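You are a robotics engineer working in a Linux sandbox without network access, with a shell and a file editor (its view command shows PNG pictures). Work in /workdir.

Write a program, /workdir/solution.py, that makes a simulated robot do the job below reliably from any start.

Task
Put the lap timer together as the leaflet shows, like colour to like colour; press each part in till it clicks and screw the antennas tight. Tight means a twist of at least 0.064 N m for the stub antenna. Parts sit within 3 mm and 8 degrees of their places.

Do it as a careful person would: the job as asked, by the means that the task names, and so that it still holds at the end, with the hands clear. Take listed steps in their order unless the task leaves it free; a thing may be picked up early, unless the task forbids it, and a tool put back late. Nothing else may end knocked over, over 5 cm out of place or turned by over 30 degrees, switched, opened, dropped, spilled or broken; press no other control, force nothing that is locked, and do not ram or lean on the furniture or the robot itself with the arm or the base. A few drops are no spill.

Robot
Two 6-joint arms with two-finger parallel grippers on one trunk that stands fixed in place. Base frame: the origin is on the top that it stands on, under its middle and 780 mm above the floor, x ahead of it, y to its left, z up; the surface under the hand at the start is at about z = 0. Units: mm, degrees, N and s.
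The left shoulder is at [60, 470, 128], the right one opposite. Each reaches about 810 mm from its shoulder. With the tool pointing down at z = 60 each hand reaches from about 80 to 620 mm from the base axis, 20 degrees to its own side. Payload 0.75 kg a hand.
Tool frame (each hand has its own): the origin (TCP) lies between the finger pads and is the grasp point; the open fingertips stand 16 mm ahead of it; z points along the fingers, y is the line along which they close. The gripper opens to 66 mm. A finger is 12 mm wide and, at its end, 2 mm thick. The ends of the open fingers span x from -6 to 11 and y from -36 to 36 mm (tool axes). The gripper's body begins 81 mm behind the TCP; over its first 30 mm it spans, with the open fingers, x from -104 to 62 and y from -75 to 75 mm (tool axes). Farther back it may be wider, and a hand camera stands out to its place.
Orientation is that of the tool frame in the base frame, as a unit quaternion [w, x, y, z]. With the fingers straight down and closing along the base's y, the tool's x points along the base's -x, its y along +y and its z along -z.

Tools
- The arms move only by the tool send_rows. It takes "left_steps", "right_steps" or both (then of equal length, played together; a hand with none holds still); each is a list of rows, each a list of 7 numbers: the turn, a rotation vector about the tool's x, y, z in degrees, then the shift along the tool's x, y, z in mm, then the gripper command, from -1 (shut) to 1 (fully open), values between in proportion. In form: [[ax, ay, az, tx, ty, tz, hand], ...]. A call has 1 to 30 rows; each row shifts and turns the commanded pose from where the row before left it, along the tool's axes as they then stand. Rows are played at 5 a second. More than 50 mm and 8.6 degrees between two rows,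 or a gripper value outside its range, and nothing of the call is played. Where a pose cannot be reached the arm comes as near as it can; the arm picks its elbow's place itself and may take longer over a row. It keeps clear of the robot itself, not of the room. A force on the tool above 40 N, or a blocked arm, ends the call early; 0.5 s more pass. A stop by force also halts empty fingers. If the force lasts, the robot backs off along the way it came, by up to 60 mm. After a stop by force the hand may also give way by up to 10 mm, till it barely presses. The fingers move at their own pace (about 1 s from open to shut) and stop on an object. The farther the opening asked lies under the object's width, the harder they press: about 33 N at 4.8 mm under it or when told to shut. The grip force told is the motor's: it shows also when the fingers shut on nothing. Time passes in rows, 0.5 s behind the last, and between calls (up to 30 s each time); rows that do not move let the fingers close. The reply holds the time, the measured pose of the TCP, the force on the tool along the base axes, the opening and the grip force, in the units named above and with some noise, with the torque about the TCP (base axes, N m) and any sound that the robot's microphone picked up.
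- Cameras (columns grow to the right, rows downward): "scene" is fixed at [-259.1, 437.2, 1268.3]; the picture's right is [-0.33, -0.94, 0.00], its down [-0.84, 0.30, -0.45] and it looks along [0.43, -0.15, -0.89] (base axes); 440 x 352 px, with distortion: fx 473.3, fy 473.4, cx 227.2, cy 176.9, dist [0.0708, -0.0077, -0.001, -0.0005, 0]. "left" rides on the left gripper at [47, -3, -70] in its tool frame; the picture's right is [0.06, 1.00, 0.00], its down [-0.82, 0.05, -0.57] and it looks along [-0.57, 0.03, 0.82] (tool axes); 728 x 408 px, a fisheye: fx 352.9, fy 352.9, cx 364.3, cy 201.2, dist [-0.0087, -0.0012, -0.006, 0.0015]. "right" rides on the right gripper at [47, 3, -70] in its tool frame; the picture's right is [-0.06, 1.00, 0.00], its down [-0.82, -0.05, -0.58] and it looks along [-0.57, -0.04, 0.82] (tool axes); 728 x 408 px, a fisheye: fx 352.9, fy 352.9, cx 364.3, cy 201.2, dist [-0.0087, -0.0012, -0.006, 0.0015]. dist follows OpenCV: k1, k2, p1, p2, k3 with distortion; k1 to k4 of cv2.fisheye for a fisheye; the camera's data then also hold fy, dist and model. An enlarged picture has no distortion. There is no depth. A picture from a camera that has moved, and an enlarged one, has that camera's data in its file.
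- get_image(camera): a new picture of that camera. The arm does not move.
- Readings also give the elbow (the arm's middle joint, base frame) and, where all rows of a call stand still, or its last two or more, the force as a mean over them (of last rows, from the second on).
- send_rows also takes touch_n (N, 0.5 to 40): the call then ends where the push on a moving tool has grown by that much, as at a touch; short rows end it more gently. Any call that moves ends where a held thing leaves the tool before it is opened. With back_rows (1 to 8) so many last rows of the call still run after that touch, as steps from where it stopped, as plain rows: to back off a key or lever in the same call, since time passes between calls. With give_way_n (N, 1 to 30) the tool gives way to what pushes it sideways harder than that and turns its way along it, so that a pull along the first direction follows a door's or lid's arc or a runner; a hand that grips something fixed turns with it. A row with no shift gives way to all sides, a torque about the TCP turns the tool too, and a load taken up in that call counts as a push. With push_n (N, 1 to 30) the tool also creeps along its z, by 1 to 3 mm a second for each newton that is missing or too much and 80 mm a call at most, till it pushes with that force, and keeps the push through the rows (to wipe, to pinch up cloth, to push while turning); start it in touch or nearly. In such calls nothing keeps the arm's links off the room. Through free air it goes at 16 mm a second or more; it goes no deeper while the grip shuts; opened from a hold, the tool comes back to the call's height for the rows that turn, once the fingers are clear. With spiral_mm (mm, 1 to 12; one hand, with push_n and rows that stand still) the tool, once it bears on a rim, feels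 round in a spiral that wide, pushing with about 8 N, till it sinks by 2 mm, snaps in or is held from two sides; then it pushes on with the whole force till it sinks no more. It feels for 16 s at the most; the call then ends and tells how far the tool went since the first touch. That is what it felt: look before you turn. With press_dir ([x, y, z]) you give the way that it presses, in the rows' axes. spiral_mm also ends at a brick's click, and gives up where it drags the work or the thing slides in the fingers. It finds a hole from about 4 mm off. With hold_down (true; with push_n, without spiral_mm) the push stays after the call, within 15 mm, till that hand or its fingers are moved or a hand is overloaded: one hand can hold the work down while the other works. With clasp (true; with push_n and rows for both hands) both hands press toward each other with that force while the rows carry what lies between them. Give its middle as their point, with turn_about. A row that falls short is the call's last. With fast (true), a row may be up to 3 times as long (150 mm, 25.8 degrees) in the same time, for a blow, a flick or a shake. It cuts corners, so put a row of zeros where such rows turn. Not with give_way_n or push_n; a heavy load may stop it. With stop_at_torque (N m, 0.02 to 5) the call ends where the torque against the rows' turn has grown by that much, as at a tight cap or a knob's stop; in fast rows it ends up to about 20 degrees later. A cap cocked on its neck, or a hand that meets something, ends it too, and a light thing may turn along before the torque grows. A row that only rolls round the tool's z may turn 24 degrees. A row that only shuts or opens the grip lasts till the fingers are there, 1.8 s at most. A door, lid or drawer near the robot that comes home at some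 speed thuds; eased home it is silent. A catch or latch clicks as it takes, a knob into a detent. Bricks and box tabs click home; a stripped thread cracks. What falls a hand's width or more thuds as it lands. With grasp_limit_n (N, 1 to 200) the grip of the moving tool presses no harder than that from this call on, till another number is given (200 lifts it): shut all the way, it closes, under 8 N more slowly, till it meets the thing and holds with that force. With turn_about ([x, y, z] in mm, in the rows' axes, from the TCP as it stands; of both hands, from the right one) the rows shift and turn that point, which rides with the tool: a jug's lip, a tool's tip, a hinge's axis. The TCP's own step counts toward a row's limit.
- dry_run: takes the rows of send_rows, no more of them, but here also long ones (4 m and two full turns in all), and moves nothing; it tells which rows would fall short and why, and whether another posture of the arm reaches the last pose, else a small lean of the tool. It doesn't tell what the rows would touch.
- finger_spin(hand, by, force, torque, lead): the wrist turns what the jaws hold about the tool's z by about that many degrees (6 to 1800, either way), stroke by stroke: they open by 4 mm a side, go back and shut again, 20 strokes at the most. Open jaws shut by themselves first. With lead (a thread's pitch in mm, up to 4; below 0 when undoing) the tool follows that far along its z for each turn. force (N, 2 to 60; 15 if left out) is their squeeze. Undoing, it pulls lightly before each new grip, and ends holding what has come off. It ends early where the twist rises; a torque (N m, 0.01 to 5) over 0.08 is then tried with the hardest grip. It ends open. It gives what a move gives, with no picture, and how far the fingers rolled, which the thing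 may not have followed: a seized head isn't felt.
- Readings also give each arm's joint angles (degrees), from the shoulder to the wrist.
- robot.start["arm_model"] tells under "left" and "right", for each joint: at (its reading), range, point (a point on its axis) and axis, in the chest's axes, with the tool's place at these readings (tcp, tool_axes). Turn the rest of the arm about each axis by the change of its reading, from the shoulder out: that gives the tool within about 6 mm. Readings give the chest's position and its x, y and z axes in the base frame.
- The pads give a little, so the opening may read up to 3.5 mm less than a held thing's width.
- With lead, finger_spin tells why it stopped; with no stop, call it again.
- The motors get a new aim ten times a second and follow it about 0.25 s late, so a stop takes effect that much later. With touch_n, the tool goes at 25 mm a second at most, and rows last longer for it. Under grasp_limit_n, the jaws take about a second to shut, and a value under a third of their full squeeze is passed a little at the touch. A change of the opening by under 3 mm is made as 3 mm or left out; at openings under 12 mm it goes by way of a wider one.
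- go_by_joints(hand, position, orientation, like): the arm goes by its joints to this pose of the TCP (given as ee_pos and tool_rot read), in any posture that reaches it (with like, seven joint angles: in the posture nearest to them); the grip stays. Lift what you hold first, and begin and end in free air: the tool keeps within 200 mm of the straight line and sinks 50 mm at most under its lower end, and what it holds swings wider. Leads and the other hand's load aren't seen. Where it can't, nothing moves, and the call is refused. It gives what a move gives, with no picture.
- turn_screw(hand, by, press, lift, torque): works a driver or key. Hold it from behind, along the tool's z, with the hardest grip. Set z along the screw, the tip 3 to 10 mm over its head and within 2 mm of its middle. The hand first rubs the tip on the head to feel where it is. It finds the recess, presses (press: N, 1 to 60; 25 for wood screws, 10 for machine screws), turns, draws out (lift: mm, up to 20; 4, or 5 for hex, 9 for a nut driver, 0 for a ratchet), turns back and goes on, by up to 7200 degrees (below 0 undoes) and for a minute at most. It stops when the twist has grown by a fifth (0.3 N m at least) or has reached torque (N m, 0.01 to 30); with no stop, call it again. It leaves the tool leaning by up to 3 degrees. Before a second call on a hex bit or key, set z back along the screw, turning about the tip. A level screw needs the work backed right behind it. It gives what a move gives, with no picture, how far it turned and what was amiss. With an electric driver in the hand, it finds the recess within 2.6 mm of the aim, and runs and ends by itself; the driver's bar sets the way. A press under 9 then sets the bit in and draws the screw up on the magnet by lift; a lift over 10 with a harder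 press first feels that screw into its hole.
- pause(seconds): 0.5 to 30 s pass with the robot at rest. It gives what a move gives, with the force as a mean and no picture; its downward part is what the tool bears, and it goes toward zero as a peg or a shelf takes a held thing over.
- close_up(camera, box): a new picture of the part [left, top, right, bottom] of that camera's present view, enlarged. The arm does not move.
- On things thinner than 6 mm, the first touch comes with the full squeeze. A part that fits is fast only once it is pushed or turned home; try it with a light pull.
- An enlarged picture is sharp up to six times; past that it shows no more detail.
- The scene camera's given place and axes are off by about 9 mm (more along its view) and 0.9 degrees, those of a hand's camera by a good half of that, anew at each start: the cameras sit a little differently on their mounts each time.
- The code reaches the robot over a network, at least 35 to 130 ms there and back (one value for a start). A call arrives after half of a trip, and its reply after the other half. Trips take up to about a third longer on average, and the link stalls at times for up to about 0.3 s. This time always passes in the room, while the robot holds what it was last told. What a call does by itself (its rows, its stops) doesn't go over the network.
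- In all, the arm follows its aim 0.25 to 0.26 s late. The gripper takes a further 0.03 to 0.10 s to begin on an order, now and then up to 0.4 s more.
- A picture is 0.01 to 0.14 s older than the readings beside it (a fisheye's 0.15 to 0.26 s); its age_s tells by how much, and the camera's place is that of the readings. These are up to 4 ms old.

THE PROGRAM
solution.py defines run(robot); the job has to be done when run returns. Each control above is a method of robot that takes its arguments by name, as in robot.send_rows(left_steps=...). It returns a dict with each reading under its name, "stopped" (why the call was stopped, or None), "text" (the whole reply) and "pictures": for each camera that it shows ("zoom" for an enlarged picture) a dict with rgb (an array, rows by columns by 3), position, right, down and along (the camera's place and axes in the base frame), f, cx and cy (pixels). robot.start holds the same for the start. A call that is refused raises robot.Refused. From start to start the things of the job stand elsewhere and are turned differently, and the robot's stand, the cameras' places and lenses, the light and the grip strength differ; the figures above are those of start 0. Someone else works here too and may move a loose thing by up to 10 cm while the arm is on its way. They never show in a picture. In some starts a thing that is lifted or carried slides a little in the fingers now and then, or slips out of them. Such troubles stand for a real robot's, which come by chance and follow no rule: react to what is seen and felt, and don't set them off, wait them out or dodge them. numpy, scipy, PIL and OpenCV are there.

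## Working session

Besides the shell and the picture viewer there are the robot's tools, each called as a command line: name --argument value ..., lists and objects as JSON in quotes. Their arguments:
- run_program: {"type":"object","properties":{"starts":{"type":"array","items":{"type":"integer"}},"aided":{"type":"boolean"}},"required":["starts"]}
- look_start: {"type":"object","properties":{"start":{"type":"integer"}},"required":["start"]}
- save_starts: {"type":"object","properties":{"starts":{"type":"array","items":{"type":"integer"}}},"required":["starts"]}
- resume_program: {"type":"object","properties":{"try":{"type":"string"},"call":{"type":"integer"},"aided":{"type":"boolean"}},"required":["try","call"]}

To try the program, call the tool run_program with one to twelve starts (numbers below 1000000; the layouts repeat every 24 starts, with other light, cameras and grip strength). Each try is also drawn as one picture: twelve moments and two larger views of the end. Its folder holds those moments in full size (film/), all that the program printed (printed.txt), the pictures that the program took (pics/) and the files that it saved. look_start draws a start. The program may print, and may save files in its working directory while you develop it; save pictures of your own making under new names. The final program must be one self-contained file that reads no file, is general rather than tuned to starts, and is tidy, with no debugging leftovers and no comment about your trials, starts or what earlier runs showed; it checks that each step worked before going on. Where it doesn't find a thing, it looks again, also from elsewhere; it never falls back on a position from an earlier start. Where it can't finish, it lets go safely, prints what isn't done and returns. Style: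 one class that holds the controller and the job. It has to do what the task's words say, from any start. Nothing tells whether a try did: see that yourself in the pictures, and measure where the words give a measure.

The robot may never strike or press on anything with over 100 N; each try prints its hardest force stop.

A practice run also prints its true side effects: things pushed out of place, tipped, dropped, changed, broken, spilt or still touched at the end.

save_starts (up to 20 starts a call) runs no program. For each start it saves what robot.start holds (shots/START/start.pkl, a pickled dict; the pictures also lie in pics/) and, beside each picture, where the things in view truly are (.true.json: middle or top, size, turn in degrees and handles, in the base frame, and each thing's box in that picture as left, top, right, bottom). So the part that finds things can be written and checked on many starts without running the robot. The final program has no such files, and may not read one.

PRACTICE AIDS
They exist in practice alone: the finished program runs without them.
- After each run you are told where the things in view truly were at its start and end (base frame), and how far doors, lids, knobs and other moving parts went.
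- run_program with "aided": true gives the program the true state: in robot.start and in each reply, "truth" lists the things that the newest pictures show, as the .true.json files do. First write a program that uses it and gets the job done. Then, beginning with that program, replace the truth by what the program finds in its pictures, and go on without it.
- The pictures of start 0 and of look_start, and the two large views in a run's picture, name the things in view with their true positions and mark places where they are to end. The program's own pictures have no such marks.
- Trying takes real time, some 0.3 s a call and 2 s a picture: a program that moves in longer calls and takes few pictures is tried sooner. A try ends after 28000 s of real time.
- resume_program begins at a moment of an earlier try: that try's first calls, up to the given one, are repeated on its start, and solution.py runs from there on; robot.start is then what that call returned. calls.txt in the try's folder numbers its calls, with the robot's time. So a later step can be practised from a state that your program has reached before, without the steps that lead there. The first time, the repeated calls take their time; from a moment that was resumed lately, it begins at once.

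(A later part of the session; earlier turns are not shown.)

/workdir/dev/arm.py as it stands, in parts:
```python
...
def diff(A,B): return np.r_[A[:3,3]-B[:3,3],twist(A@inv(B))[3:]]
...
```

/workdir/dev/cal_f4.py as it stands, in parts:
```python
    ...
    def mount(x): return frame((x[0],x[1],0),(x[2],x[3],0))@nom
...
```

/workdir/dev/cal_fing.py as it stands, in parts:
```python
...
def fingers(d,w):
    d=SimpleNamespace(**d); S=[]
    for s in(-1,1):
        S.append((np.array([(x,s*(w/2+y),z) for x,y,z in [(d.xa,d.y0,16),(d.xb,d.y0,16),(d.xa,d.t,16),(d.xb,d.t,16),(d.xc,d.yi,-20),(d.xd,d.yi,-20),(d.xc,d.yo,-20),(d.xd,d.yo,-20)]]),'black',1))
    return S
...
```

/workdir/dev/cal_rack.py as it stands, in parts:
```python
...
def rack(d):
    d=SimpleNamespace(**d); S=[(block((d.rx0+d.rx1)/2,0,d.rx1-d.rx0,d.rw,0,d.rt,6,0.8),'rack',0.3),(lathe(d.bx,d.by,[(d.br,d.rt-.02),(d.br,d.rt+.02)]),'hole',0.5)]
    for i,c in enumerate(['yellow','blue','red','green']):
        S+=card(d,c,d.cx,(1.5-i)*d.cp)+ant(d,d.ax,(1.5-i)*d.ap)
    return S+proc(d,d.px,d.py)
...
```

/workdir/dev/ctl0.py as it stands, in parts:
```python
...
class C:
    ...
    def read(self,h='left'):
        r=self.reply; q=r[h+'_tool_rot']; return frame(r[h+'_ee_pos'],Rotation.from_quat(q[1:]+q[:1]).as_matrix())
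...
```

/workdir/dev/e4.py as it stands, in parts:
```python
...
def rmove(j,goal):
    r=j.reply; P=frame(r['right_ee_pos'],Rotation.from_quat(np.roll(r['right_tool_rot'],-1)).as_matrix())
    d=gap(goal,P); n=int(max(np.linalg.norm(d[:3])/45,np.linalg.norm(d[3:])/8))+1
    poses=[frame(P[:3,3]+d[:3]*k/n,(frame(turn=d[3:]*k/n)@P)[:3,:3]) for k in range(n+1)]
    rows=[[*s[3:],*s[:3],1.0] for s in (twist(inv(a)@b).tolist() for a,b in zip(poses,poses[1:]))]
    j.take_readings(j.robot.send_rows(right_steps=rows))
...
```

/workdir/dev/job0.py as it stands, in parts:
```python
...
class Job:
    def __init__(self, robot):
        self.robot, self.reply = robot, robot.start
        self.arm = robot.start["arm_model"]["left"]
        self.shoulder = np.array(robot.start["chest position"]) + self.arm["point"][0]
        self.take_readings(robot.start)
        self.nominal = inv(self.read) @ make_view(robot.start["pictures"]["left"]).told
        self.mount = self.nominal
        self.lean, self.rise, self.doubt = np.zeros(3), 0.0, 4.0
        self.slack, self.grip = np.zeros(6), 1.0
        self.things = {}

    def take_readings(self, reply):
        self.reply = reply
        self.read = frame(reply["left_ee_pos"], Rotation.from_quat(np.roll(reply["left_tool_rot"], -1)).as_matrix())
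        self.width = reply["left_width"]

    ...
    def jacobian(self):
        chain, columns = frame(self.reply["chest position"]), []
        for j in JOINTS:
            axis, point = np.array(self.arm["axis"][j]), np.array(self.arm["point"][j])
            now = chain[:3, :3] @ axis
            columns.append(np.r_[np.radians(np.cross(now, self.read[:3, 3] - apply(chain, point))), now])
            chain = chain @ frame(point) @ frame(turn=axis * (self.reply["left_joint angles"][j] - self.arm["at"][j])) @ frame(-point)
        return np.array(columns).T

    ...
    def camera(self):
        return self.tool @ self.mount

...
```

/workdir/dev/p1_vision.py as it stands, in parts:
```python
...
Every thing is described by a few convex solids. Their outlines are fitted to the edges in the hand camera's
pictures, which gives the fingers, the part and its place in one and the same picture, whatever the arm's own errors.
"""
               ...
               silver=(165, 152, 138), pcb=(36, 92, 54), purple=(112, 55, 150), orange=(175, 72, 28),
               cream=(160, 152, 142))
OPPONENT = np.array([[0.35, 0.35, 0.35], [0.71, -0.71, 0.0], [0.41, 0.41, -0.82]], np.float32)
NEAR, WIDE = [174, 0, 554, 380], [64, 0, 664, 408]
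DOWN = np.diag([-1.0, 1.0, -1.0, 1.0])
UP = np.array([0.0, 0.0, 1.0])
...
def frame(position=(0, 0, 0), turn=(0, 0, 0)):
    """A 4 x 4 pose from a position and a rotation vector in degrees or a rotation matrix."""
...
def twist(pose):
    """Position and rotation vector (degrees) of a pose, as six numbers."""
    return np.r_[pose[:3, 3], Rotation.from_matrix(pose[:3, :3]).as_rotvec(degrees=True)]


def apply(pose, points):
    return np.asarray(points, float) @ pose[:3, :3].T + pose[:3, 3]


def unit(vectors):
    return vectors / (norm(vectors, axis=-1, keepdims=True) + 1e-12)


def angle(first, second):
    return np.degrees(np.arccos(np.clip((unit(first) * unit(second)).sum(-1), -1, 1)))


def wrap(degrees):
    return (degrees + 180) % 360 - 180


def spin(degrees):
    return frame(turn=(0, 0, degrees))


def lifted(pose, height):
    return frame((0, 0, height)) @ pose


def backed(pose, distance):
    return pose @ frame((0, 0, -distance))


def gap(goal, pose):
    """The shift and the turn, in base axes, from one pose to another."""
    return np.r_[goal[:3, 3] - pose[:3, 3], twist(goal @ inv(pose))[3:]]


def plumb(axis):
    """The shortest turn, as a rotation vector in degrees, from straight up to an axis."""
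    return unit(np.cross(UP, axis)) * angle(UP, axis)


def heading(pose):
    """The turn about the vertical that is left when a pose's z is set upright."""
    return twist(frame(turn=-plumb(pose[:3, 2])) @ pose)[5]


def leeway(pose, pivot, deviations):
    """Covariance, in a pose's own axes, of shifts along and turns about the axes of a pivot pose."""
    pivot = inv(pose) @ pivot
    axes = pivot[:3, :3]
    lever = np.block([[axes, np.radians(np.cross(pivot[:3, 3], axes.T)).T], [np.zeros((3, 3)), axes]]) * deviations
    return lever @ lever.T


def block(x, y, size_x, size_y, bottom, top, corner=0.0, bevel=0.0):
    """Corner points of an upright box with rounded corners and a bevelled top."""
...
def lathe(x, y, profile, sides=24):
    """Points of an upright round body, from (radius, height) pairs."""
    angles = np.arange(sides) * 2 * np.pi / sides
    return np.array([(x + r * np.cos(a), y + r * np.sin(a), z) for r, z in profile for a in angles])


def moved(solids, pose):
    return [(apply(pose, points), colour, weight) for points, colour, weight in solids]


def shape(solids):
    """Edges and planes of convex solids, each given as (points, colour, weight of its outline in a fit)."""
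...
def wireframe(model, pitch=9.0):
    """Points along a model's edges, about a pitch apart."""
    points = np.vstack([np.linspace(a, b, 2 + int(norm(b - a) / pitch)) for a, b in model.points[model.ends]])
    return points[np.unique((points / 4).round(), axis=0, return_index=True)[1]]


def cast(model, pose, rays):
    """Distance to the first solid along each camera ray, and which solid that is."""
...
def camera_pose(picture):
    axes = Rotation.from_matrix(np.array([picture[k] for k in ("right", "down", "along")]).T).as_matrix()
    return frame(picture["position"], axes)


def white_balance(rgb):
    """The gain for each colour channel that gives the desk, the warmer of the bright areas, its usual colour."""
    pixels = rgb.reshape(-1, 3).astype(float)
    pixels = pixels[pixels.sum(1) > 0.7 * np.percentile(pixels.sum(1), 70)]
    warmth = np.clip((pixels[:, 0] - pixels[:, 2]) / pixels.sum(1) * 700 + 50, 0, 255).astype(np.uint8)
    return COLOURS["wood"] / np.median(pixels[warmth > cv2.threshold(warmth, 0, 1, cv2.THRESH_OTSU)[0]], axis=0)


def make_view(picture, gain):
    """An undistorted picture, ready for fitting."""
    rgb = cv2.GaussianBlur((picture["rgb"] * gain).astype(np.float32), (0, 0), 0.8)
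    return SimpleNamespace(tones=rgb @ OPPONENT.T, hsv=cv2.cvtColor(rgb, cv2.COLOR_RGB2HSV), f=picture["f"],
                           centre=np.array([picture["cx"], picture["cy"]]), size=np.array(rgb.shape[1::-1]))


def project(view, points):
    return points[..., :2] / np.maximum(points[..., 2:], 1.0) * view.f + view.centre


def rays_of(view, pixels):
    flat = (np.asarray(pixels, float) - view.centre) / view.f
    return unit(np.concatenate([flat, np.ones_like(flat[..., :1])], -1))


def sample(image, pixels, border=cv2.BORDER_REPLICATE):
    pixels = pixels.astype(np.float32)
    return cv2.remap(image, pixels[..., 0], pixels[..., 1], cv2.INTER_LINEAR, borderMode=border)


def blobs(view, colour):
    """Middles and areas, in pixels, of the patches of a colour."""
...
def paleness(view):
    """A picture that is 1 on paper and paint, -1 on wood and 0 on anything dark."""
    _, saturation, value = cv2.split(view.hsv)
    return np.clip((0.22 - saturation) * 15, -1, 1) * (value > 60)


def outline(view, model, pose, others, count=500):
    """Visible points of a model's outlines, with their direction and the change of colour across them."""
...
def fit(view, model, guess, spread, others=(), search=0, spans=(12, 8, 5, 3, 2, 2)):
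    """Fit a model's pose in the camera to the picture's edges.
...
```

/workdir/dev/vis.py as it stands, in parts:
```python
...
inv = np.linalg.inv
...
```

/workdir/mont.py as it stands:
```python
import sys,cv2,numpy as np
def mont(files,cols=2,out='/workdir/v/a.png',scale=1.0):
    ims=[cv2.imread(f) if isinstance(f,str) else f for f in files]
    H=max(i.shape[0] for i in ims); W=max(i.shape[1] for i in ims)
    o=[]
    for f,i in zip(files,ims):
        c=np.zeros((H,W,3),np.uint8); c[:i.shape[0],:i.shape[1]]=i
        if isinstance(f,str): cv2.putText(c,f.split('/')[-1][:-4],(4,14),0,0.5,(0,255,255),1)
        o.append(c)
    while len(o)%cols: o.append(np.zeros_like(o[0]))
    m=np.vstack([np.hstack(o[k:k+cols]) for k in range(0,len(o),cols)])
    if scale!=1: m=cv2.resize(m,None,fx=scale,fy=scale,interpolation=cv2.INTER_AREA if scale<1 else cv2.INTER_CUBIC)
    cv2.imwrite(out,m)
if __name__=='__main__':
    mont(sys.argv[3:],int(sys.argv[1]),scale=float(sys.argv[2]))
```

View /workdir/v/a.png

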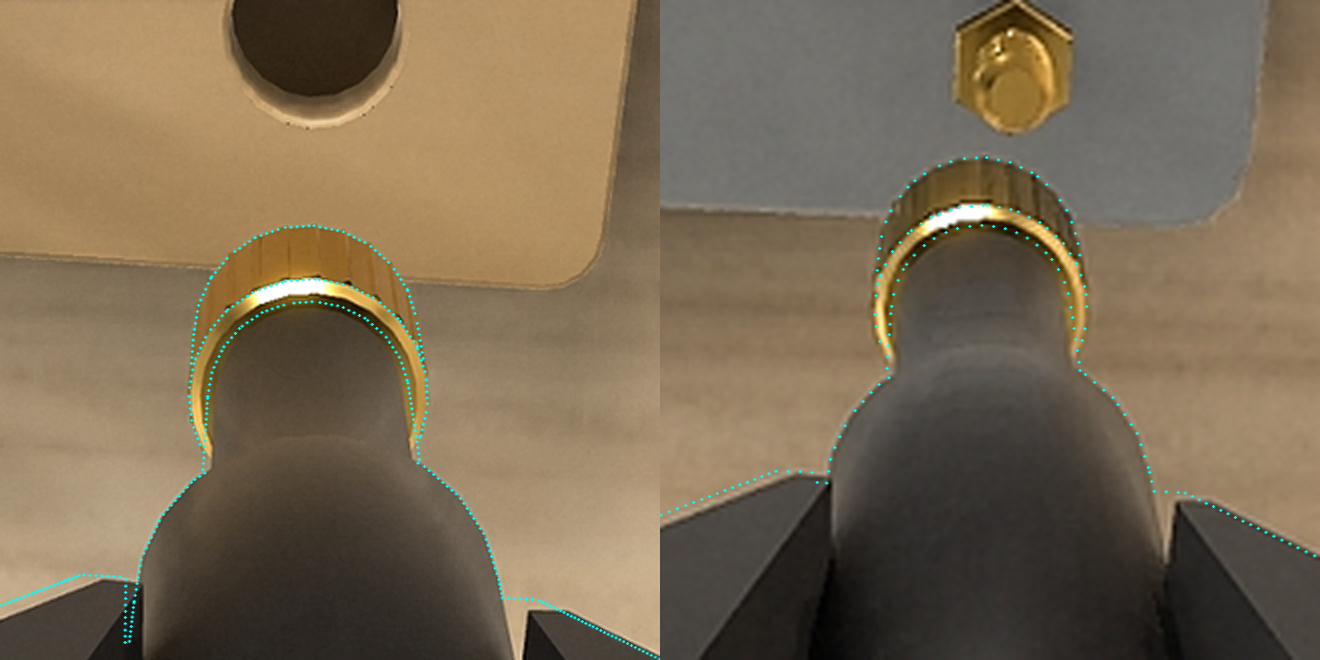

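```bash
cd /workdir/dev; sed -i 's/               cream=(160, 152, 142))/               cream=(160, 152, 142), brass=(85, 62, 25))/' p1_vision.py
cat > p2_models.py <<'E'


# The hand and the things of the job

SLOTS = dict(red=57, yellow=19, green=-19, blue=-57)
RACK_SLOTS = dict(yellow=69, blue=23, red=-23, green=-69)
POSTS = ((66, 69), (22, 23), (-22, -23), (-66, -69))
HOLDERS = (39, -39)


def finger_solids(width):
    """The two fingers, in the tool's frame; only their ends count in a fit."""
    tip = [(x, y, 16) for x in (8.9, -1.1) for y in (-0.1, 1.6)]
    middle = [(x, y, -20) for x in (16, -14.1) for y in (3.5, 17.8)]
    root = [(x, y, z) for x in (24, -26) for y in (7, 29) for z in (-52, -73)]
    return [(np.array([(x, side * (width / 2 + y), z) for x, y, z in points]), "black", weight)
            for side in (-1, 1) for points, weight in ((tip + middle, 1), (middle + root, 0))]


def hand_points(width):
    """Points on the whole hand, in the tool's frame."""
    body = (block(-2, 0, 66, 152, -110, -73), block(51, 0, 22, 44, -92, -70), block(-75, 0, 80, 44, -143, -97))
    return wireframe(shape(finger_solids(width) + [(points, "black", 0) for points in body]))


def thing(name, solids, key=None, rests=(((0, 0, 0), 360),), **details):
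    """A thing with its pose on what carries it (on; None is the desk).

    key is the colour, middle and area of a patch to spot it by; rests are the turns in which it can lie,
    each with the span of headings that look different.
    """
    model = shape(solids)
    rests = [(lifted(frame(turn=turn), -apply(frame(turn=turn), model.points)[:, 2].min()), span) for turn, span in rests]
    return SimpleNamespace(**{**dict(name=name, model=model, key=key, rests=rests, pose=None, on=None, cradle=None), **details})


def grips(pinch, depth, yaw=0, pitches=(0, 12, -12, 24, -24), shifts=(0,), rolls=(0,), along=1.0):
    """Ways to pinch a part at a point: the tool's pose in the part's frame before and after the fingers shut."""
    def tool(flip, pitch, shift, roll):
        return frame(pinch, (0, 0, yaw + flip)) @ DOWN @ frame(turn=(roll, pitch, 0)) @ frame((-along, shift, -depth))
    return [SimpleNamespace(open=tool(flip, pitch, shift, roll), shut=tool(flip, pitch, 0, 0), shift=shift,
                            cost=0.05 * pitch ** 2 + 0.05 * shift ** 2 + 0.3 * roll ** 2)
            for flip, pitch, shift, roll in product((0, 180), pitches, shifts, rolls)]


def timer_base():
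    """The base has its origin on the desk under its middle, and x towards the antenna posts."""
    solids = [(block(0.5, 0, 148.6, 172, 3, 10, 5, 0.85), "grey", 0.3),
              (block(59.4, 0, 30.8, 172, 10, 26.8, 5, 0.85), "grey", 0.5),
              (block(-18.5, 0, 104, 163, 10, 12.9), "board", 0),
              (block(-14.6, 27, 10.1, 58.6, 12.9, 20.35, 0.4, 0.4), "white", 1),
              (block(-14.6, 19, 3.45, 36.5, 20.33, 20.37), "hole", 1),
              (block(-14.6, 47, 3.45, 12.5, 20.33, 20.37), "hole", 1),
              (lathe(-13.6, -51, [(10, 12.9), (10, 19.25)]), "white", 1),
              (lathe(-13.6, -51, [(4.35, 19.23), (4.35, 19.27)]), "hole", 1)]
    solids += [(block(x, 0, 2.5, 164, 10, 18), "grey", 0) for x in (-69.75, 32.75)]
    solids += [(block(-18.5, y, 105, 2.5, 10, 18), "grey", 0) for y in (-80.75, 80.75)]
    for colour, y in SLOTS.items():
        solids += [(block(18.4, y, 10.1, 24.5, 12.9, 20.35, 0.4, 0.4), colour, 1),
                   (block(18.4, y, 3.48, 18.5, 20.33, 20.37), "hole", 1)]
    for y, _ in POSTS:
        solids += [(lathe(62.45, y, [(4.7, 26.8), (4.7, 28.45)], 12), "gold", 0.5),
                   (lathe(62.45, y, [(3, 28.45), (3, 35), (2, 36)], 12), "gold", 1)]
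    for y in HOLDERS:
        solids += [(block(-51.5, y, 24.8, 71.8, 12.9, 14.55), "black", 0),
                   (block(-51.5, y - 34.5, 24.8, 2.8, 14.55, 28.65, 0.4, 0.4), "red", 1),
                   (block(-51.5, y + 34.5, 24.8, 2.8, 14.55, 28.65), "black", 0)]
        solids += [(block(-51.5, y + at, a, b, 14.55, 14.6), "white", 1)
                   for at, a, b in ((-13.85, 1.8, 8.5), (-13.85, 8.5, 1.8), (14.05, 1.8, 10))]
    base = thing("base", solids, ("blue", (18.4, SLOTS["blue"], 19), 300))
    base.rests = [(frame(), 360)]
    return base


def parts_rack():
    return thing("rack", [(block(0, 0, 199.7, 189.8, 0, 14, 6, 0.8), "rack", 0.3)])


def leaflet():
    """The standing leaflet has its origin under the middle of its front foot."""
    wedge = np.array([(x, y, z) for x, z in ((0, 0), (134, 265), (193, 0)) for y in (-210, 210)])
    return thing("leaflet", [(wedge, "white", 0)])


def wall():
    return thing("wall", [(block(100, 0, 200, 2400, 0, 900), "white", 0)])


def card(colour):
    """A receiver card; like the other upright parts, it has its origin at the end that goes in."""
    solids = [(np.vstack([block(0, 0, 8.7, 25.8, 31, 39, 1, 1), block(0, 0, 6.7, 23.8, 30, 31)]), colour, 1),
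              (block(0, 0, 2.8, 25.7, 9, 30), colour, 1), (block(0, 0, 9, 19.6, 12.2, 29.4, 0.3, 0.3), "silver", 0.5),
              (block(0, 0, 2.8, 18, 0, 9), colour, 0.5)]
    return thing(f"{colour} card", solids, (colour, (0, 0, 35), 300), [((0, 90, 0), 360), ((90, 0, 0), 360)],
                 turns=[spin(0), spin(180)], grips=grips((0, 0, 35), 8), size=26, opening=42,
                 seat=frame((18.4, SLOTS[colour], 11.35)), entry=9, push=18, cradle=frame((-79, RACK_SLOTS[colour], 5)))


def processor():
    solids = [(block(0, 0, 2.8, 57.7, 9, 37.7), "pcb", 1), (block(-2.9, 11, 5.75, 25.9, 12, 34.5), "black", 0.5),
              (block(-2, -16.1, 4, 15.5, 22, 34), "silver", 0.5),
              (block(0, -8, 2.8, 36, 0, 9), "gold", 0), (block(0, 20, 2.8, 12, 0, 9), "gold", 0)]
    return thing("processor", solids, ("pcb", (0, 0, 24), 1000), [((0, 90, 0), 360), ((0, -90, 0), 360)],
                 turns=[spin(0)], grips=grips((0, 0, 32), 9), size=58, opening=66,
                 seat=frame((-14.6, 27, 11.35)), entry=9, push=20, cradle=frame((-32, 42, 5)))


def beeper():
    solids = [(lathe(0, 0, [(11, 9), (11, 21.5), (10.5, 22)]), "black", 1), (lathe(0, 0, [(4, 0), (4, 9)]), "black", 0.3)]
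    return thing("beeper", solids, ("black", (0, 0, 15), 520), [((0, 0, 0), 1)],
                 turns=[spin(a) for a in range(0, 360, 15)], grips=grips((0, 0, 16), 10), size=22, opening=42,
                 seat=frame((-13.6, -51, 10.25)), entry=9, push=20)


def cell(y):
    """A cell has its origin in its middle, and its red end towards -y."""
    solids = moved([(lathe(0, 0, [(9, -23.5), (9, 31.5), (8, 32.5)]), "purple", 1),
                    (lathe(0, 0, [(8, -32.5), (9, -31.5), (9, -23.5)]), "red", 1)], frame(turn=(-90, 0, 0)))
    return thing("cell", solids, ("purple", (0, 4.5, 0), 1000),
                 turns=[frame(turn=(0, a, 0)) for a in range(-32, 33, 8)], grips=grips((0, 0, 0), 11, 90), size=18,
                 opening=40, seat=frame((-51.5, y, 23.55)), entry=14, push=26)


def hood():
    solids = [(block(0, 0, 114, 172, 0, 46.5, 4.2, 1.8), "cream", 1), (block(0, 0, 15, 63.4, 46.5, 64, 2.8, 1.8), "orange", 1)]
    solids += [(block(0, side * y, 58.5, 1.9, 46.48, 46.52), "hole", 1) for side in (-1, 1) for y in range(48, 73, 6)]
    ways = grips((0, 0, 57), 9, 90, (0, 10, -10), (0, 10, -10, 19, -19), (0, 7, -7))
    return thing("hood", solids, ("orange", (0, 0, 60), 1300), [((0, 0, 0), 180)],
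                 turns=[spin(0), spin(180)], grips=ways, size=16, opening=40, seat=frame((-17.3, 0, 10.5)), entry=8, push=28)


def antenna(y, rack_y):
    solids = [(lathe(0, 0, [(4.85, 34), (7.9, 38.5), (7.9, 65.8), (5.95, 70)]), "black", 1),
              (lathe(0, 0, [(5.2, 11.3), (4.85, 34)]), "black", 1), (lathe(0, 0, [(6.3, 0), (6.3, 10.8)]), "brass", 1),
              (lathe(0, 0, [(6.3, 10.8), (6, 11.3)]), "gold", 0.5)]
    return thing("antenna", solids, ("black", (0, 0, 46), 700), [((0, 90, 0), 360)],
                 turns=[spin(a) for a in range(0, 360, 15)], grips=grips((0, 0, 60), 8, pitches=(0,), along=0), size=16,
                 opening=34, seat=frame((62.45, y, 28.45)), entry=7.5, push=6, cradle=frame((79.5, rack_y, 4.5)))
E
cat > p3_job.py <<'E'


# The job

JOINTS = [0, 1, 3, 4, 5, 6]
FRICTION = np.array([0.2, 0.45, 0.38, 0.15, 0.2, 0.2])
PARKED = frame((300, -420, 260)) @ DOWN
SURVEY = [frame(spot, (0, tilt, 0)) @ DOWN for spot, tilt in (((370, 400, 260), 10), ((220, 170, 250), 15),
                                                              ((350, 90, 260), 10), ((410, 130, 260), -15))]


class LapTimerJob:
    """Controls the left arm and does the job. A step that goes wrong raises RuntimeError and is tried again."""

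    def __init__(self, robot):
        self.robot, start = robot, robot.start
        self.arm = start["arm_model"]["left"]
        joints = np.array(self.arm["point"] + [self.arm["tcp"]])
        self.shoulder = joints[1] + start["chest position"]
        self.links = norm(np.diff(joints[[1, 3, 5, 7]], axis=0), axis=1)
        self.held, self.grip, self.slack = None, 1.0, np.zeros(6)
        self.take_readings(start)
        self.nominal_mount = self.mount = inv(self.read) @ camera_pose(start["pictures"]["left"])
        self.lean, self.rise, self.levels, self.gain = np.zeros(3), 0.0, [], None

        self.base, self.rack, self.hood = timer_base(), parts_rack(), hood()
        self.antennas = [antenna(*post) for post in POSTS]
        self.parts = [*map(card, SLOTS), processor(), beeper(), *map(cell, HOLDERS), self.hood, *self.antennas]
        for part in self.parts:
            if part.cradle is not None:
                part.on, part.pose = self.rack, part.cradle
        self.hand = SimpleNamespace()
        foot = [(lathe(*self.shoulder[:2], [(r, 0), (r, top)], 8), "black", 0) for r, top in ((110, 20), (70, 130))]
        self.room = [thing("robot", foot + [(lathe(0, 0, [(60, 0), (60, 600)], 8), "grey", 0)], pose=frame())]

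    # The arm

    def take_readings(self, reply):
        self.reply, self.width = reply, reply["left_width"]
        self.read = self.reading("left")

    def reading(self, side):
        turn = Rotation.from_quat(np.roll(self.reply[side + "_tool_rot"], -1))
        return frame(self.reply[side + "_ee_pos"], turn.as_matrix())

    def bearing(self, pose):
        return np.degrees(np.arctan2(pose[1, 3] - self.shoulder[1], pose[0, 3] - self.shoulder[0]))

    def levelled(self, pose, sign=1):
        """A pose as read, corrected for the lean and height that the pictures showed; sign -1 is the way back."""
        lean = frame(turn=sign * apply(spin(self.bearing(pose)), self.lean))
        return frame(pose[:3, 3] + sign * self.rise * UP, (lean @ pose)[:3, :3])

    @property
    def tool(self):
        return self.levelled(self.read)

    def jacobian(self):
        chain, columns = frame(self.reply["chest position"]), []
        for j in JOINTS:
            axis, point = np.array(self.arm["axis"][j]), np.array(self.arm["point"][j])
            now = chain[:3, :3] @ axis
            columns.append(np.r_[np.radians(np.cross(now, self.read[:3, 3] - apply(chain, point))), now])
            turn = self.reply["left_joint angles"][j] - self.arm["at"][j]
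            chain = chain @ frame(point) @ frame(turn=axis * turn) @ frame(-point)
        return np.array(columns).T

    def line(self, start, goal, step):
        """Poses along a straight line, with the wrist turned the way that stays inside its range."""
        ends = [np.r_[p[:3, 3], plumb(-p[:3, 2]), wrap(heading(p @ DOWN) - self.bearing(p))] for p in (start, goal)]
        count = max(1, int(np.ceil(norm(ends[1][:3] - ends[0][:3]) / step)))
        while True:
            poses = np.array([frame(v[:3], v[3:6]) @ spin(v[6] + self.bearing(frame(v[:3]))) @ DOWN
                              for v in np.linspace(*ends, count + 1)])
            turn = np.degrees(Rotation.from_matrix((inv(poses[:-1]) @ poses[1:])[:, :3, :3]).magnitude()).max()
            if turn < 8.5:
                return poses
            count = int(count * turn / 8.5) + 1

    def rows(self, poses):
        steps = [twist(inv(a) @ b).tolist() for a, b in zip(poses, poses[1:])]
        return [step[3:] + step[:3] + [self.grip] for step in steps]

    def still(self, count):
        return [[0.0] * 6 + [self.grip]] * count

    def send(self, rows, **options):
        """Play rows; tells whether they all ran."""
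        for first in range(0, len(rows), 30):
            self.take_readings(self.robot.send_rows(left_steps=rows[first:first + 30], **options))
            if self.reply["stopped"]:
                self.slack[:] = 0
                return False
        return True

    def move(self, goal, step=40, hold=1):
        """Go straight to a pose. On short ways each joint is sent on by as much as its friction holds it back."""
        start, goal, jacobian = self.read, self.levelled(goal, -1), self.jacobian()
        turns = np.linalg.solve(jacobian, gap(goal, start))
        short = np.abs(turns).max() < 8
        if short:
            way = np.sign(turns) * (np.abs(turns) * np.maximum(norm(jacobian[:3], axis=0), 0.6) > 0.15)
            turns = np.abs(way) * (turns + way * FRICTION - self.slack)
            change = jacobian @ turns
            goal = frame(start[:3, 3] + change[:3], (frame(turn=change[3:]) @ start)[:3, :3])
        ran = self.send(self.rows(self.line(start, goal, step)) + self.still(hold))
        self.check_grip()
        if not ran:
            raise RuntimeError(f"the arm was stopped: {self.reply['stopped']}")
        if short:
            made = np.linalg.solve(jacobian, gap(self.read, start))
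            self.slack = np.where(way * made > 0.08, way * FRICTION, self.slack + turns - made)
        else:
            self.slack = self.slack + np.linalg.solve(self.jacobian(), gap(goal, start))
        self.slack = np.clip(self.slack, -FRICTION, FRICTION)

    def set_grip(self, width):
        self.grip = float(np.clip(width / 33 - 1, -1, 1))
        self.send(self.still(4))

    def check_grip(self):
        part = self.held
        if part and self.reply["stopped"]:
            self.send(self.still(4))
        if part and self.width < part.size - 6:
            self.lose(part)
            raise RuntimeError(f"the {part.name} slipped out of the fingers")

    def park_right_arm(self):
        start = self.reading("right")
        way = gap(PARKED, start)
        count = 1 + int(max(norm(way[:3]) / 45, norm(way[3:]) / 8))
        poses = [frame(start[:3, 3] + v[:3], (frame(turn=v[3:]) @ start)[:3, :3]) for v in np.linspace(0, way, count + 1)]
        self.take_readings(self.robot.send_rows(right_steps=self.rows(poses)[:30]))

    # What is where

    def pose_of(self, item):
        if item.on is None:
            return item.pose
        carrier = self.tool if item.on is self.hand else item.on.pose
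        return None if carrier is None else carrier @ item.pose

    def put(self, item, pose, on=None):
        item.on = on
        item.pose = pose if on is None else inv(self.tool if on is self.hand else on.pose) @ pose
        self.held = next((part for part in self.parts if part.on is self.hand), None)

    def lose(self, item):
        item.last_seen = self.pose_of(item)
        self.put(item, None)

    def load(self, holder):
        return [part for part in self.parts if part.on is holder]

    def whole(self, item):
        """The model of a thing together with the parts that it holds."""
        load = [solid for part in self.load(item) for solid in moved(part.model.solids, part.pose)]
        return shape(item.model.solids + load) if load else item.model

    def known(self, *but):
        items = [self.base, self.rack, *self.parts, *self.room]
        return [item for item in items if not any(item is other for other in but) and self.pose_of(item) is not None]

    # Keeping clear

    def posture(self, poses):
        """The elbow's and the wrist's place for tool poses, and a cost for nearing the ends of the joints' ranges."""
        upper, fore, hand = self.links
        wrist = poses[:, :3, 3] - hand * poses[:, :3, 2]
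        reach = wrist - self.shoulder
        span = norm(reach, axis=1)
        sink = angle(reach, UP) - np.degrees(np.arccos(np.clip((upper ** 2 + span ** 2 - fore ** 2) / (2 * upper * span), -1, 1)))
        radians = np.radians(sink)[:, None]
        elbow = self.shoulder + upper * (unit(reach * (1, 1, 0)) * np.sin(radians) + UP * np.cos(radians))
        bend = angle(wrist - elbow, poses[:, :3, 2])
        roll = angle(np.cross(wrist - elbow, poses[:, :3, 2]), poses[:, :3, 1])
        beyond = [span - upper - fore + 12, 3 * (sink - 75), 25 - bend, 3 * (bend - 118), 0.4 * (roll - 145),
                  0.3 * (195 - norm(wrist[:, :2], axis=1))]
        return elbow, wrist, (np.maximum(beyond, 0) ** 2).sum(0) + 2e-4 * roll ** 2

    def crowding(self, poses, width, room, load=(), but=()):
        """A cost for each tool pose: the arm, the hand or its load comes closer to something than room, or strains."""
        poses = np.array(poses)
        hand = hand_points(width)
        points = np.vstack([hand, np.reshape(load, (-1, 3))])
        elbow, wrist, cost = self.posture(poses)
        points = np.einsum("nij,pj->npi", poses[:, :3, :3], points) + poses[:, None, :3, 3]
        points = np.concatenate([np.linspace(elbow, wrist, 6, axis=1), points], 1)
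        margins = np.r_[90, [45] * 5, np.clip(-0.1 * hand[:, 2], 0, 8), np.zeros(len(load))] + room
        cost = cost + np.maximum(margins - 2 - points[..., 2], 0).max(1) ** 2
        for item in self.known(self.held, *but):
            own = apply(inv(self.pose_of(item)), points)
            doubt = 12 if item.name in ("leaflet", "wall") else 0
            low, high = item.model.points.min(0), item.model.points.max(0)
            pose_index, point_index = np.nonzero(np.maximum(low - own, own - high).max(2) < margins + doubt)
            sides = own[pose_index, point_index] @ item.model.planes[:, :3].T + item.model.planes[:, 3]
            distance = np.maximum.reduceat(sides, item.model.first, axis=1).min(1)
            intrusion = np.zeros(len(poses))
            np.maximum.at(intrusion, pose_index, margins[point_index] + doubt - distance)
            cost += intrusion ** 2
        return cost

    def burden(self):
        return apply(self.held.pose, wireframe(self.held.model)) if self.held else ()

    def travel(self, goal):
        """Go up, across and down to a pose, by the lowest way that keeps clear of everything known."""
        def raised(pose, height):
            return lifted(pose, max(0.0, height - pose[2, 3]))

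        start, width, load = self.tool, max(self.width, 33 * (self.grip + 1)), self.burden()
        middle = frame((270, 250, 0), (0, 0, heading(goal @ DOWN))) @ DOWN
        best = None
        for detour, height in product(([], [middle]), range(60, 261, 20)):
            stops = [raised(pose, height) for pose in (start, *detour, goal)]
            poses = np.vstack([self.line(a, b, 20) for a, b in zip(stops, stops[1:])])
            cost = self.crowding(poses, width, 18, load).max() + 0.1 * height + 30 * len(detour)
            if best is None or cost < best[0]:
                best = cost, stops
            if best[0] < 0.1 * height + 10:
                break
        for stop in best[1] + [goal]:
            if norm(gap(stop, self.tool)) > 4:
                self.move(stop, hold=stop is goal)
        self.recall_level()

    def reachable(self, *poses):
        stops = [self.read] + [self.levelled(pose, -1) for pose in poses]
        rows = self.rows([self.line(a, b, 40)[k] for a, b in zip(stops, stops[1:]) for k in (0, -1)])
        return "every row is in reach" in self.robot.dry_run(left_steps=rows)["text"]

    # Seeing

    def look(self, box=NEAR):
        picture = self.robot.close_up(camera="left", box=box)["pictures"]["zoom"]
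        if self.gain is None:
            self.gain = white_balance(picture["rgb"])
        view = make_view(picture, self.gain)
        self.read = camera_pose(picture) @ inv(self.nominal_mount)
        view.camera, view.fingers = self.tool @ self.mount, shape(finger_solids(self.width))
        return view

    def calibrate_mount(self):
        """Find out how the camera sits on the hand, from the fingers in its picture."""
        view, spread = self.look(), np.diag(np.square([5, 5, 5, 0.3, 0.3, 0.3]))
        tries = [fit(view, view.fingers, inv(self.nominal_mount @ frame((0, 0, depth))), spread, search=70)
                 for depth in range(-12, 13, 4)]
        found = fit(view, view.fingers, max(tries, key=lambda t: t.score).pose, spread)
        self.mount = inv(found.pose)
        return found.score > 0.75

    def backdrop(self, view, item):
        others = self.known(item, *self.load(item))
        return [(view.fingers, inv(self.mount))] + [(o.model, inv(view.camera) @ self.pose_of(o)) for o in others]

    def recall_level(self):
        """Take the lean and height last seen from about here; gives how many degrees that may be off."""
        if not self.levels:
            return 4.0
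        spot, self.lean, self.rise = min(reversed(self.levels), key=lambda level: norm(level[0] - self.read[:3, 3]) // 60)
        return 0.4 + 0.008 * norm(spot - self.read[:3, 3])

    def level_spread(self, pose, doubt, deviations):
        hand = leeway(pose, frame(self.tool[:3, 3]), doubt * np.array([0, 0, 2, 1, 1, 0]))
        return hand + leeway(pose, pose, deviations)

    def locate(self, view, holder, search, least=0.45):
        """Refresh the pose of the base or the rack. They stand level, so this also levels the arm's readings."""
        spread = self.level_spread(holder.pose, self.recall_level(), (15, 15, 0.1, 0.05, 0.05, 5))
        view.camera = self.tool @ self.mount
        found = fit(view, self.whole(holder), inv(view.camera) @ holder.pose, spread, self.backdrop(view, holder), search)
        if found.score < least or found.count < 40:
            return False
        self.lean = self.lean - apply(spin(-self.bearing(self.read)), plumb((view.camera @ found.pose)[:3, 2]))
        self.rise -= (self.tool @ self.mount @ found.pose)[2, 3]
        self.levels.append((self.read[:3, 3], self.lean, self.rise))
        view.camera = self.tool @ self.mount
        seen = view.camera @ found.pose
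        holder.pose = frame((*seen[:2, 3], 0), (0, 0, heading(seen)))
        return True

    def guesses(self, view, item, others):
        """Poses that would put a thing's key patch on a patch of that colour that nothing known accounts for."""
        keys = [item.key] if item.key else []
        keys += [(part.key[0], apply(part.pose, part.key[1]), part.key[2]) for part in reversed(self.load(item))]
        eye, rest_of_things = view.camera[:3, 3], self.known(item, *self.load(item))
        for colour, point, area in sorted(keys, key=lambda key: key[0] == "black"):
            taken = [apply(self.pose_of(o), o.key[1]) - eye for o in rest_of_things if o.key and o.key[0] == colour]
            for middle, pixels in zip(*blobs(view, colour)):
                ray = rays_of(view, middle)
                way = view.camera[:3, :3] @ ray
                if way[2] > -0.3 or any(norm(np.cross(way, spot)) < 16 for spot in taken):
                    continue
                depth = min([-eye[2] / way[2]] + [cast(model, pose, ray[None])[0][0] for model, pose in others])
                floor = eye + depth * way
                if floor[2] > 60 or not 0.2 < pixels * (depth / view.f) ** 2 * ray[2] ** 3 / area < 3:
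                    continue
                poses = [lifted(spin(yaw) @ rest, floor[2]) for rest, span in item.rests for yaw in range(0, span, 12)]
                spots = [apply(pose, point) for pose in poses]
                yield [frame(eye + way * (spot[2] - eye[2]) / way[2] - spot) @ pose for pose, spot in zip(poses, spots)]

    def seek(self, view, item):
        """Search a whole picture for a thing; gives the best score and pose."""
        model, others, best = self.whole(item), self.backdrop(view, item), (0.0, None)
        to_camera = inv(view.camera)
        for poses in self.guesses(view, item, others):
            rough = [fit(view, model, to_camera @ pose, leeway(pose, frame(pose[:3, 3]), (8, 8, 3, 2, 2, 6)), others[:1], spans=(10, 4))
                     for pose in poses]
            for found in sorted(rough, key=lambda f: -f.score * f.count ** 0.5)[:2]:
                pose = view.camera @ found.pose
                found = fit(view, model, found.pose, leeway(pose, frame(pose[:3, 3]), (8, 8, 4, 3, 3, 6)), others)
                full = len(outline(view, model, found.pose, ()).points)
                score = found.score * min(1.0, found.count / (0.6 * full + 10))
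                if score > best[0]:
                    best = score, view.camera @ found.pose
            if best[0] > 0.7 and self.load(item):
                break
        return best

    def spot(self, view, item, least=0.6):
        score, pose = self.seek(view, item)
        if score < least:
            return False
        self.put(item, pose)
        if item is self.base or item is self.rack:
            item.pose = frame((*pose[:2, 3], 0), (0, 0, heading(pose)))
            self.locate(view, item, 30)
        return True

    def add_pale_face(self, views, item, pale, wood, xs, ys, yaws):
        """Place a wall or the leaflet where its probe points best fall on pale and on wooden parts of the pictures."""
        probes, signs = np.array(pale + wood, float), np.r_[np.ones(len(pale)), -np.ones(len(wood))]
        spots, maps, scores = np.array(list(product(xs, ys, [0]))), [paleness(view) for view in views], []
        for yaw in yaws:
            points = spots[:, None] + apply(spin(yaw), probes)
            scores.append(sum(sample(image, project(view, apply(inv(view.camera), points)), cv2.BORDER_CONSTANT) @ signs
                              for view, image in zip(views, maps)))
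        turn, spot = np.unravel_index(np.argmax(scores), np.shape(scores))
        item.pose = frame(spots[spot], (0, 0, yaws[turn]))
        self.room.append(item)

    def map_room(self, views):
        offsets, along = (5, 12, 25), range(-300, 301, 30)
        face, desk = [(0, y, z) for y in along for z in offsets], [(-x, y, 0) for y in along for x in offsets]
        self.add_pale_face(views, wall(), face, desk, [350], range(580, 900, 3), range(86, 95))
        self.add_pale_face(views, wall(), face, desk, range(640, 900, 3), [-150], range(-4, 5))
        face = [(0.506 * z, y, z) for y in np.linspace(-205, 205, 11) for z in (3, 9)]
        desk = [(-x, y, 0) for y in np.linspace(-205, 205, 11) for x in (4, 12)]
        for side, z, offset in product((-1, 1), (4, 25, 50), (5, 14)):
            face.append((0.506 * z, side * (210 - offset), z))
            desk.append((0.506 * z, side * (210 + offset), z))
        self.add_pale_face(views, leaflet(), face, desk, range(340, 600, 5), range(0, 480, 8), range(-24, 25, 2))

    def overview(self):
        """A wide picture, levelled on the base and the rack where it shows them."""
        view = self.look(WIDE)
        for holder in (self.base, self.rack):
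            if holder.pose is None:
                self.spot(view, holder)
            else:
                self.locate(view, holder, 25, 0.6)
        return view

    def survey(self):
        views, calibrated = [], False
        for pose in SURVEY:
            self.move(pose)
            calibrated = calibrated or self.calibrate_mount()
            views.append(self.overview())
        self.map_room(views)
        for part in self.parts:
            if part.pose is None:
                score, pose = max((self.seek(view, part) for view in views), key=lambda result: result[0])
                if score > 0.55:
                    self.put(part, pose)

    def find(self, item):
        """Look for a thing around the place where it was last seen, then all over the desk."""
        last = getattr(item, "last_seen", None)
        places = [] if last is None else [(*last[:2, 3], yaw) for yaw in (0, 70, -70)]
        places += [(x, y, 0) for x, y in ((300, 290), (200, 160), (300, 30), (450, 60), (400, 230), (300, 460), (190, 300))]
        if not self.held:
            self.grip = 1.0
        for x, y, yaw in places:
            poses = [backed(frame((x, y, 0), (a, b, 0)) @ spin(yaw + turn) @ DOWN, 200)
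                     for a, b, turn in product((0, -15, 15, 30), (0, -15, 15, -30, 30), (0, -35))]
            slant = [0.01 * angle(pose[:3, 2], -UP) ** 2 for pose in poses]
            self.travel(poses[np.argmin(self.crowding(poses, 66, 18, self.burden()) + slant)])
            view = self.overview()
            if item.pose is not None or self.spot(view, item):
                return
        raise RuntimeError(f"the {item.name} was not found")

    # Taking and fitting parts

    def choose_grip(self, part):
        """The grip that best suits both the place where a part lies and the place where it goes."""
        def best(pose, grip, jaws, width, but):
            tools = [pose @ turn @ jaws for turn in part.turns]
            tools = [tool for tool in tools if tool[2, 2] < -0.6]
            if not tools:
                return np.inf, None
            costs = self.crowding(tools, width, 5, but=but) + 0.3 * self.crowding([backed(t, 45) for t in tools], width, 5, but=but)
            costs += [0.03 * angle(tool[:3, 2], -UP) ** 2 for tool in tools]
            return costs.min(), tools[costs.argmin()]

        pose, choices = self.pose_of(part), []
        for grip in part.grips:
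            opening = min(66, part.opening + 2 * abs(grip.shift))
            pick, tool = best(pose, grip, grip.open, opening, [part])
            place, _ = best(self.base.pose @ part.seat, grip, grip.shut, part.size + 5, [part])
            if tool is not None:
                choices.append(SimpleNamespace(cost=pick + place + grip.cost, tool=inv(pose) @ tool, opening=opening,
                                               shut=inv(pose) @ tool @ inv(grip.open) @ grip.shut))
        if not choices:
            raise RuntimeError(f"the {part.name} lies so that it cannot be gripped")
        return min(choices, key=lambda choice: choice.cost)

    def sight(self, part, search):
        """Take a close look at a part that is about to be picked up."""
        view, deviations = self.look(), (10, 10, 4, 4, 4, 8)
        if part.on is not None:
            if not self.locate(view, part.on, search):
                self.lose(part.on)
                raise RuntimeError(f"the {part.on.name} is not where it was")
            deviations, search = (1.5, 1.5, 1, 0.7, 0.7, 2), 0
        pose = self.pose_of(part)
        spread = leeway(pose, frame(apply(pose, part.key[1])), deviations)
        found = fit(view, part.model, inv(view.camera) @ pose, spread, self.backdrop(view, part), search)
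        if found.score < 0.5:
            self.lose(part)
            raise RuntimeError(f"the {part.name} is not where it was")
        self.put(part, view.camera @ found.pose, part.on)

    def pick(self, part):
        grip = self.choose_grip(part)
        for _ in range(2):
            self.grip = grip.opening / 33 - 1
            self.travel(backed(self.pose_of(part) @ grip.tool, 55))
            self.sight(part, 80)
            grip, first = self.choose_grip(part), grip
            if norm(twist(inv(first.tool) @ grip.tool)) < 25:
                break
        self.grip = grip.opening / 33 - 1
        for back in (24, 5, 0, 0, 0):
            self.move(backed(self.pose_of(part) @ grip.tool, back), 12)
            if back != 5:
                self.sight(part, 20)
            if back == 0 and norm(twist(inv(self.pose_of(part) @ grip.tool) @ self.tool)[:3]) < 1.2:
                break
        self.set_grip(0)
        if abs(self.width + 1.3 - part.size) > 3:
            self.set_grip(grip.opening)
            raise RuntimeError(f"the fingers missed the {part.name}")
        self.put(part, self.tool @ inv(grip.shut), self.hand)
        self.move(lifted(self.tool, 25), 8, 0)

    def check_hold(self, view, search):
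        """Measure how the part sits in the fingers."""
        part = self.held
        spread = leeway(part.pose, frame((0, 0, 9)), (2, 0.7, 2, 1.5, 5, 2))
        found = fit(view, part.model, inv(self.mount) @ part.pose, spread, self.backdrop(view, part), search)
        if found.score > 0.4:
            part.pose = self.mount @ found.pose

    def gauge(self, holder, place, search):
        """Look at the held part and its place together; gives the part's offset from that place."""
        part = self.held
        view = self.look(WIDE if part is self.hood else NEAR)
        self.check_hold(view, search // 2)
        if not self.locate(view, holder, search, 0.4):
            self.lose(holder)
            raise RuntimeError(f"the {holder.name} is not where it was")
        self.check_hold(view, 0)
        return twist(inv(holder.pose @ place) @ self.pose_of(part))

    def line_up(self, holder, place, entry):
        """Bring the held part to just above its place; gives that place, turned as the part will sit in it."""
        part = self.held
        places = [place @ turn for turn in part.turns]
        tools = [holder.pose @ p @ inv(part.pose) for p in places]
        costs = self.crowding(tools, part.size + 5, 5) + [0.03 * angle(tool[:3, 2], -UP) ** 2 for tool in tools]
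        place = places[costs.argmin()]

        def goal(height):
            return lifted(holder.pose @ place @ inv(part.pose), entry + height)

        self.travel(goal(30))
        self.gauge(holder, place, 50)
        for height in (12, 4, 2, 2, 2, 2):
            self.move(goal(height), 10)
            self.gauge(holder, place, 0)
            miss = self.pose_of(part)[:3, 3] - (holder.pose @ place)[:3, 3]
            if miss[2] < entry + 3 and norm(miss[:2]) < 0.7:
                break
        return place

    def push(self, force, **options):
        """Press straight down; tells whether a click was heard."""
        down = (-UP @ self.tool[:3, :3]).tolist()
        self.send(self.still(10), push_n=force, press_dir=down, **options)
        clicked = "snap" in self.reply["text"]
        self.check_grip()
        return clicked

    def let_go(self, on, pose):
        part = self.held
        self.put(part, pose, on)
        self.set_grip(part.size + 5)
        self.move(backed(self.tool, 20), 8, 0)
        self.move(backed(self.tool, 30))

    def press_in(self, part):
        place = self.line_up(self.base, part.seat, part.entry)
        clicked = self.push(part.push, spiral_mm=3)
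        self.gauge(self.base, place, 15)
        if not clicked:
            self.move(lifted(self.tool, 20), 8)
            raise RuntimeError(f"the {part.name} did not click")
        self.let_go(self.base, self.base.pose @ place)

    def screw_on(self, part):
        place = self.line_up(self.base, part.seat, part.entry)
        raise NotImplementedError

    def install(self, part):
        for holder in (self.base, part.on):
            if holder is not None and holder is not self.hand and holder.pose is None:
                self.find(holder)
        if part.pose is None:
            self.find(part)
        if self.held is not part:
            self.pick(part)
        if part.name == "antenna":
            self.screw_on(part)
        else:
            self.press_in(part)

    def run(self):
        self.park_right_arm()
        self.survey()
        for part in self.parts:
            for _ in range(5):
                try:
                    self.install(part)
                    break
                except RuntimeError as trouble:
                    print(f"Trouble: {trouble}.")
                    if not self.held:
                        self.move(lifted(self.tool, 40), 12)
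            else:
                return
E
cat > off.py <<'E'
"""offline harness: replays recorded survey pictures"""
import sys,pickle,json,glob,time
sys.path.insert(0,'/workdir')
from mont import mont
exec(''.join(open('/workdir/dev/'+f).read() for f in('p1_vision.py','p2_models.py','p3_job.py')))
np.set_printoptions(precision=1,suppress=True,linewidth=170)
def truth(n):
    T=json.load(open(glob.glob('/workdir/shots/%d/pics/*scene*.true.json'%(n%24))[0])); return T if isinstance(T,list) else T.get('things',T)
def picture(l): return dict(rgb=l['rgb'],right=l['told'][:3,0],down=l['told'][:3,1],along=l['told'][:3,2],position=l['told'][:3,3],f=l['f'],cx=l['centre'][0],cy=l['centre'][1])
class Fake:
    def __init__(s,n,log): s.start=pickle.load(open('/workdir/shots/%d/start.pkl'%n,'rb')); s.log=log; s.queue=[]
    def close_up(s,camera,box): return dict(pictures=dict(zoom=picture(s.log[s.queue.pop(0)])))
def overlay(view,rgb,items,box=None,s=1,gain=1.3):
    x,y,w,h=box or (0,0,*view.size)
    im=cv2.resize(cv2.convertScaleAbs(rgb[y:y+h,x:x+w,::-1],alpha=gain),None,fx=s,fy=s,interpolation=cv2.INTER_CUBIC)
    for k,(M,p) in enumerate(items):
        m=outline(view,M,p,[t for i,t in enumerate(items) if i!=k])
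        for q in (project(view,apply(p,m.points))-(x,y)+0.5)*s-0.5: cv2.circle(im,(int(q[0]*8),int(q[1]*8)),6,(255,255,0),-1,cv2.LINE_AA,3)
    return im
E
cat > t5.py <<'E'
from off import *
for n in map(int,sys.argv[1:]):
    r=Fake(n,pickle.load(open('/workdir/runs/016_start%d/log.pkl'%n,'rb')))
    class J(LapTimerJob):
        def move(s,*a,**k): pass
        def seek(s,v,i):
            t=time.time(); o=super().seek(v,i); s.note.append('%s %.2f(%.0fs)'%(i.name,o[0],time.time()-t)); return o
    j=J(r); j.note=[]; r.queue=[1,0,3,5,6]; j.gain=white_balance(r.log[0]['rgb']); t=time.time(); j.survey()
    print(n,'t %.0f'%(time.time()-t),twist(j.mount@inv(j.nominal_mount))[:3],' '.join(j.note))
    T=truth(n); g=lambda nm:[(round(t['centre'][0]),round(t['centre'][1]),round(t['centre'][2]),round(wrap(t['yaw']+90))) for t in T if nm in t['name']]
    f=lambda i:None if i.pose is None else np.r_[i.pose[:3,3],heading(i.pose)].round().astype(int).tolist()
    print('   base',f(j.base),'rack',f(j.rack),g('rack'),'hood',f(j.hood),g('hood'),'room',[f(i) for i in j.room[1:]],g('leaflet'))
    print('   beeper',f(j.parts[5]),g('beeper'),'cells',f(j.parts[6]),f(j.parts[7]),g('purple'))
E
python3 t5.py 22 0
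```

```text
22 t 12 [-6.3  1.9 10. ] base 0.83(1s) rack 0.83(8s) beeper 0.26(0s) beeper 1.00(0s) beeper 1.00(0s) beeper 1.00(0s) cell 0.80(0s) cell 0.87(0s) cell 0.89(0s) cell 0.00(0s) cell 0.00(0s) cell 0.87(0s) cell 0.87(0s) cell 0.00(0s) hood 1.00(0s) hood 0.38(0s) hood 0.00(0s) hood 0.00(0s)
   base [342, 291, 0, 0] rack [340, 82, 0, -3] [(340, 85, 10, -2)] hood [320, 526, -4, 92] [(325, 532, 32, -89)] room [[350, 637, 0, 91], [799, -150, 0, 4], [495, 368, 0, -2]] [(595, 366, 133, -1)]
   beeper [567, 80, 0, 0] [(564, 86, 11, 71)] cells [339, 410, 8, 55] [192, 103, 8, 171] [(335, 413, 9, 57), (199, 109, 9, 169)]
0 t 11 [ 0.7  3.9 -0.7] base 0.82(1s) rack 0.73(5s) beeper 0.37(0s) beeper 1.00(0s) beeper 1.00(0s) beeper 0.25(0s) cell 0.72(0s) cell 0.85(0s) cell 0.84(0s) cell 0.83(0s) cell 0.24(0s) cell 0.83(0s) cell 0.84(0s) cell 0.00(0s) hood 0.86(0s) hood 0.31(0s) hood 0.00(0s) hood 0.00(0s)
   base [302, 295, 0, -1] rack [289, 74, 0, -2] [(286, 69, 10, -1)] hood [316, 592, 2, 88] [(314, 584, 32, 90)] room [[350, 649, 0, 89], [721, -150, 0, 4], [415, 184, 0, 0]] []
   beeper [145, 5, -1, 0] [(148, -3, 11, 111)] cells [344, 156, 22, -159] [168, 182, 6, -27] [(345, 155, 22, -159), (166, 174, 9, -27)]
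```

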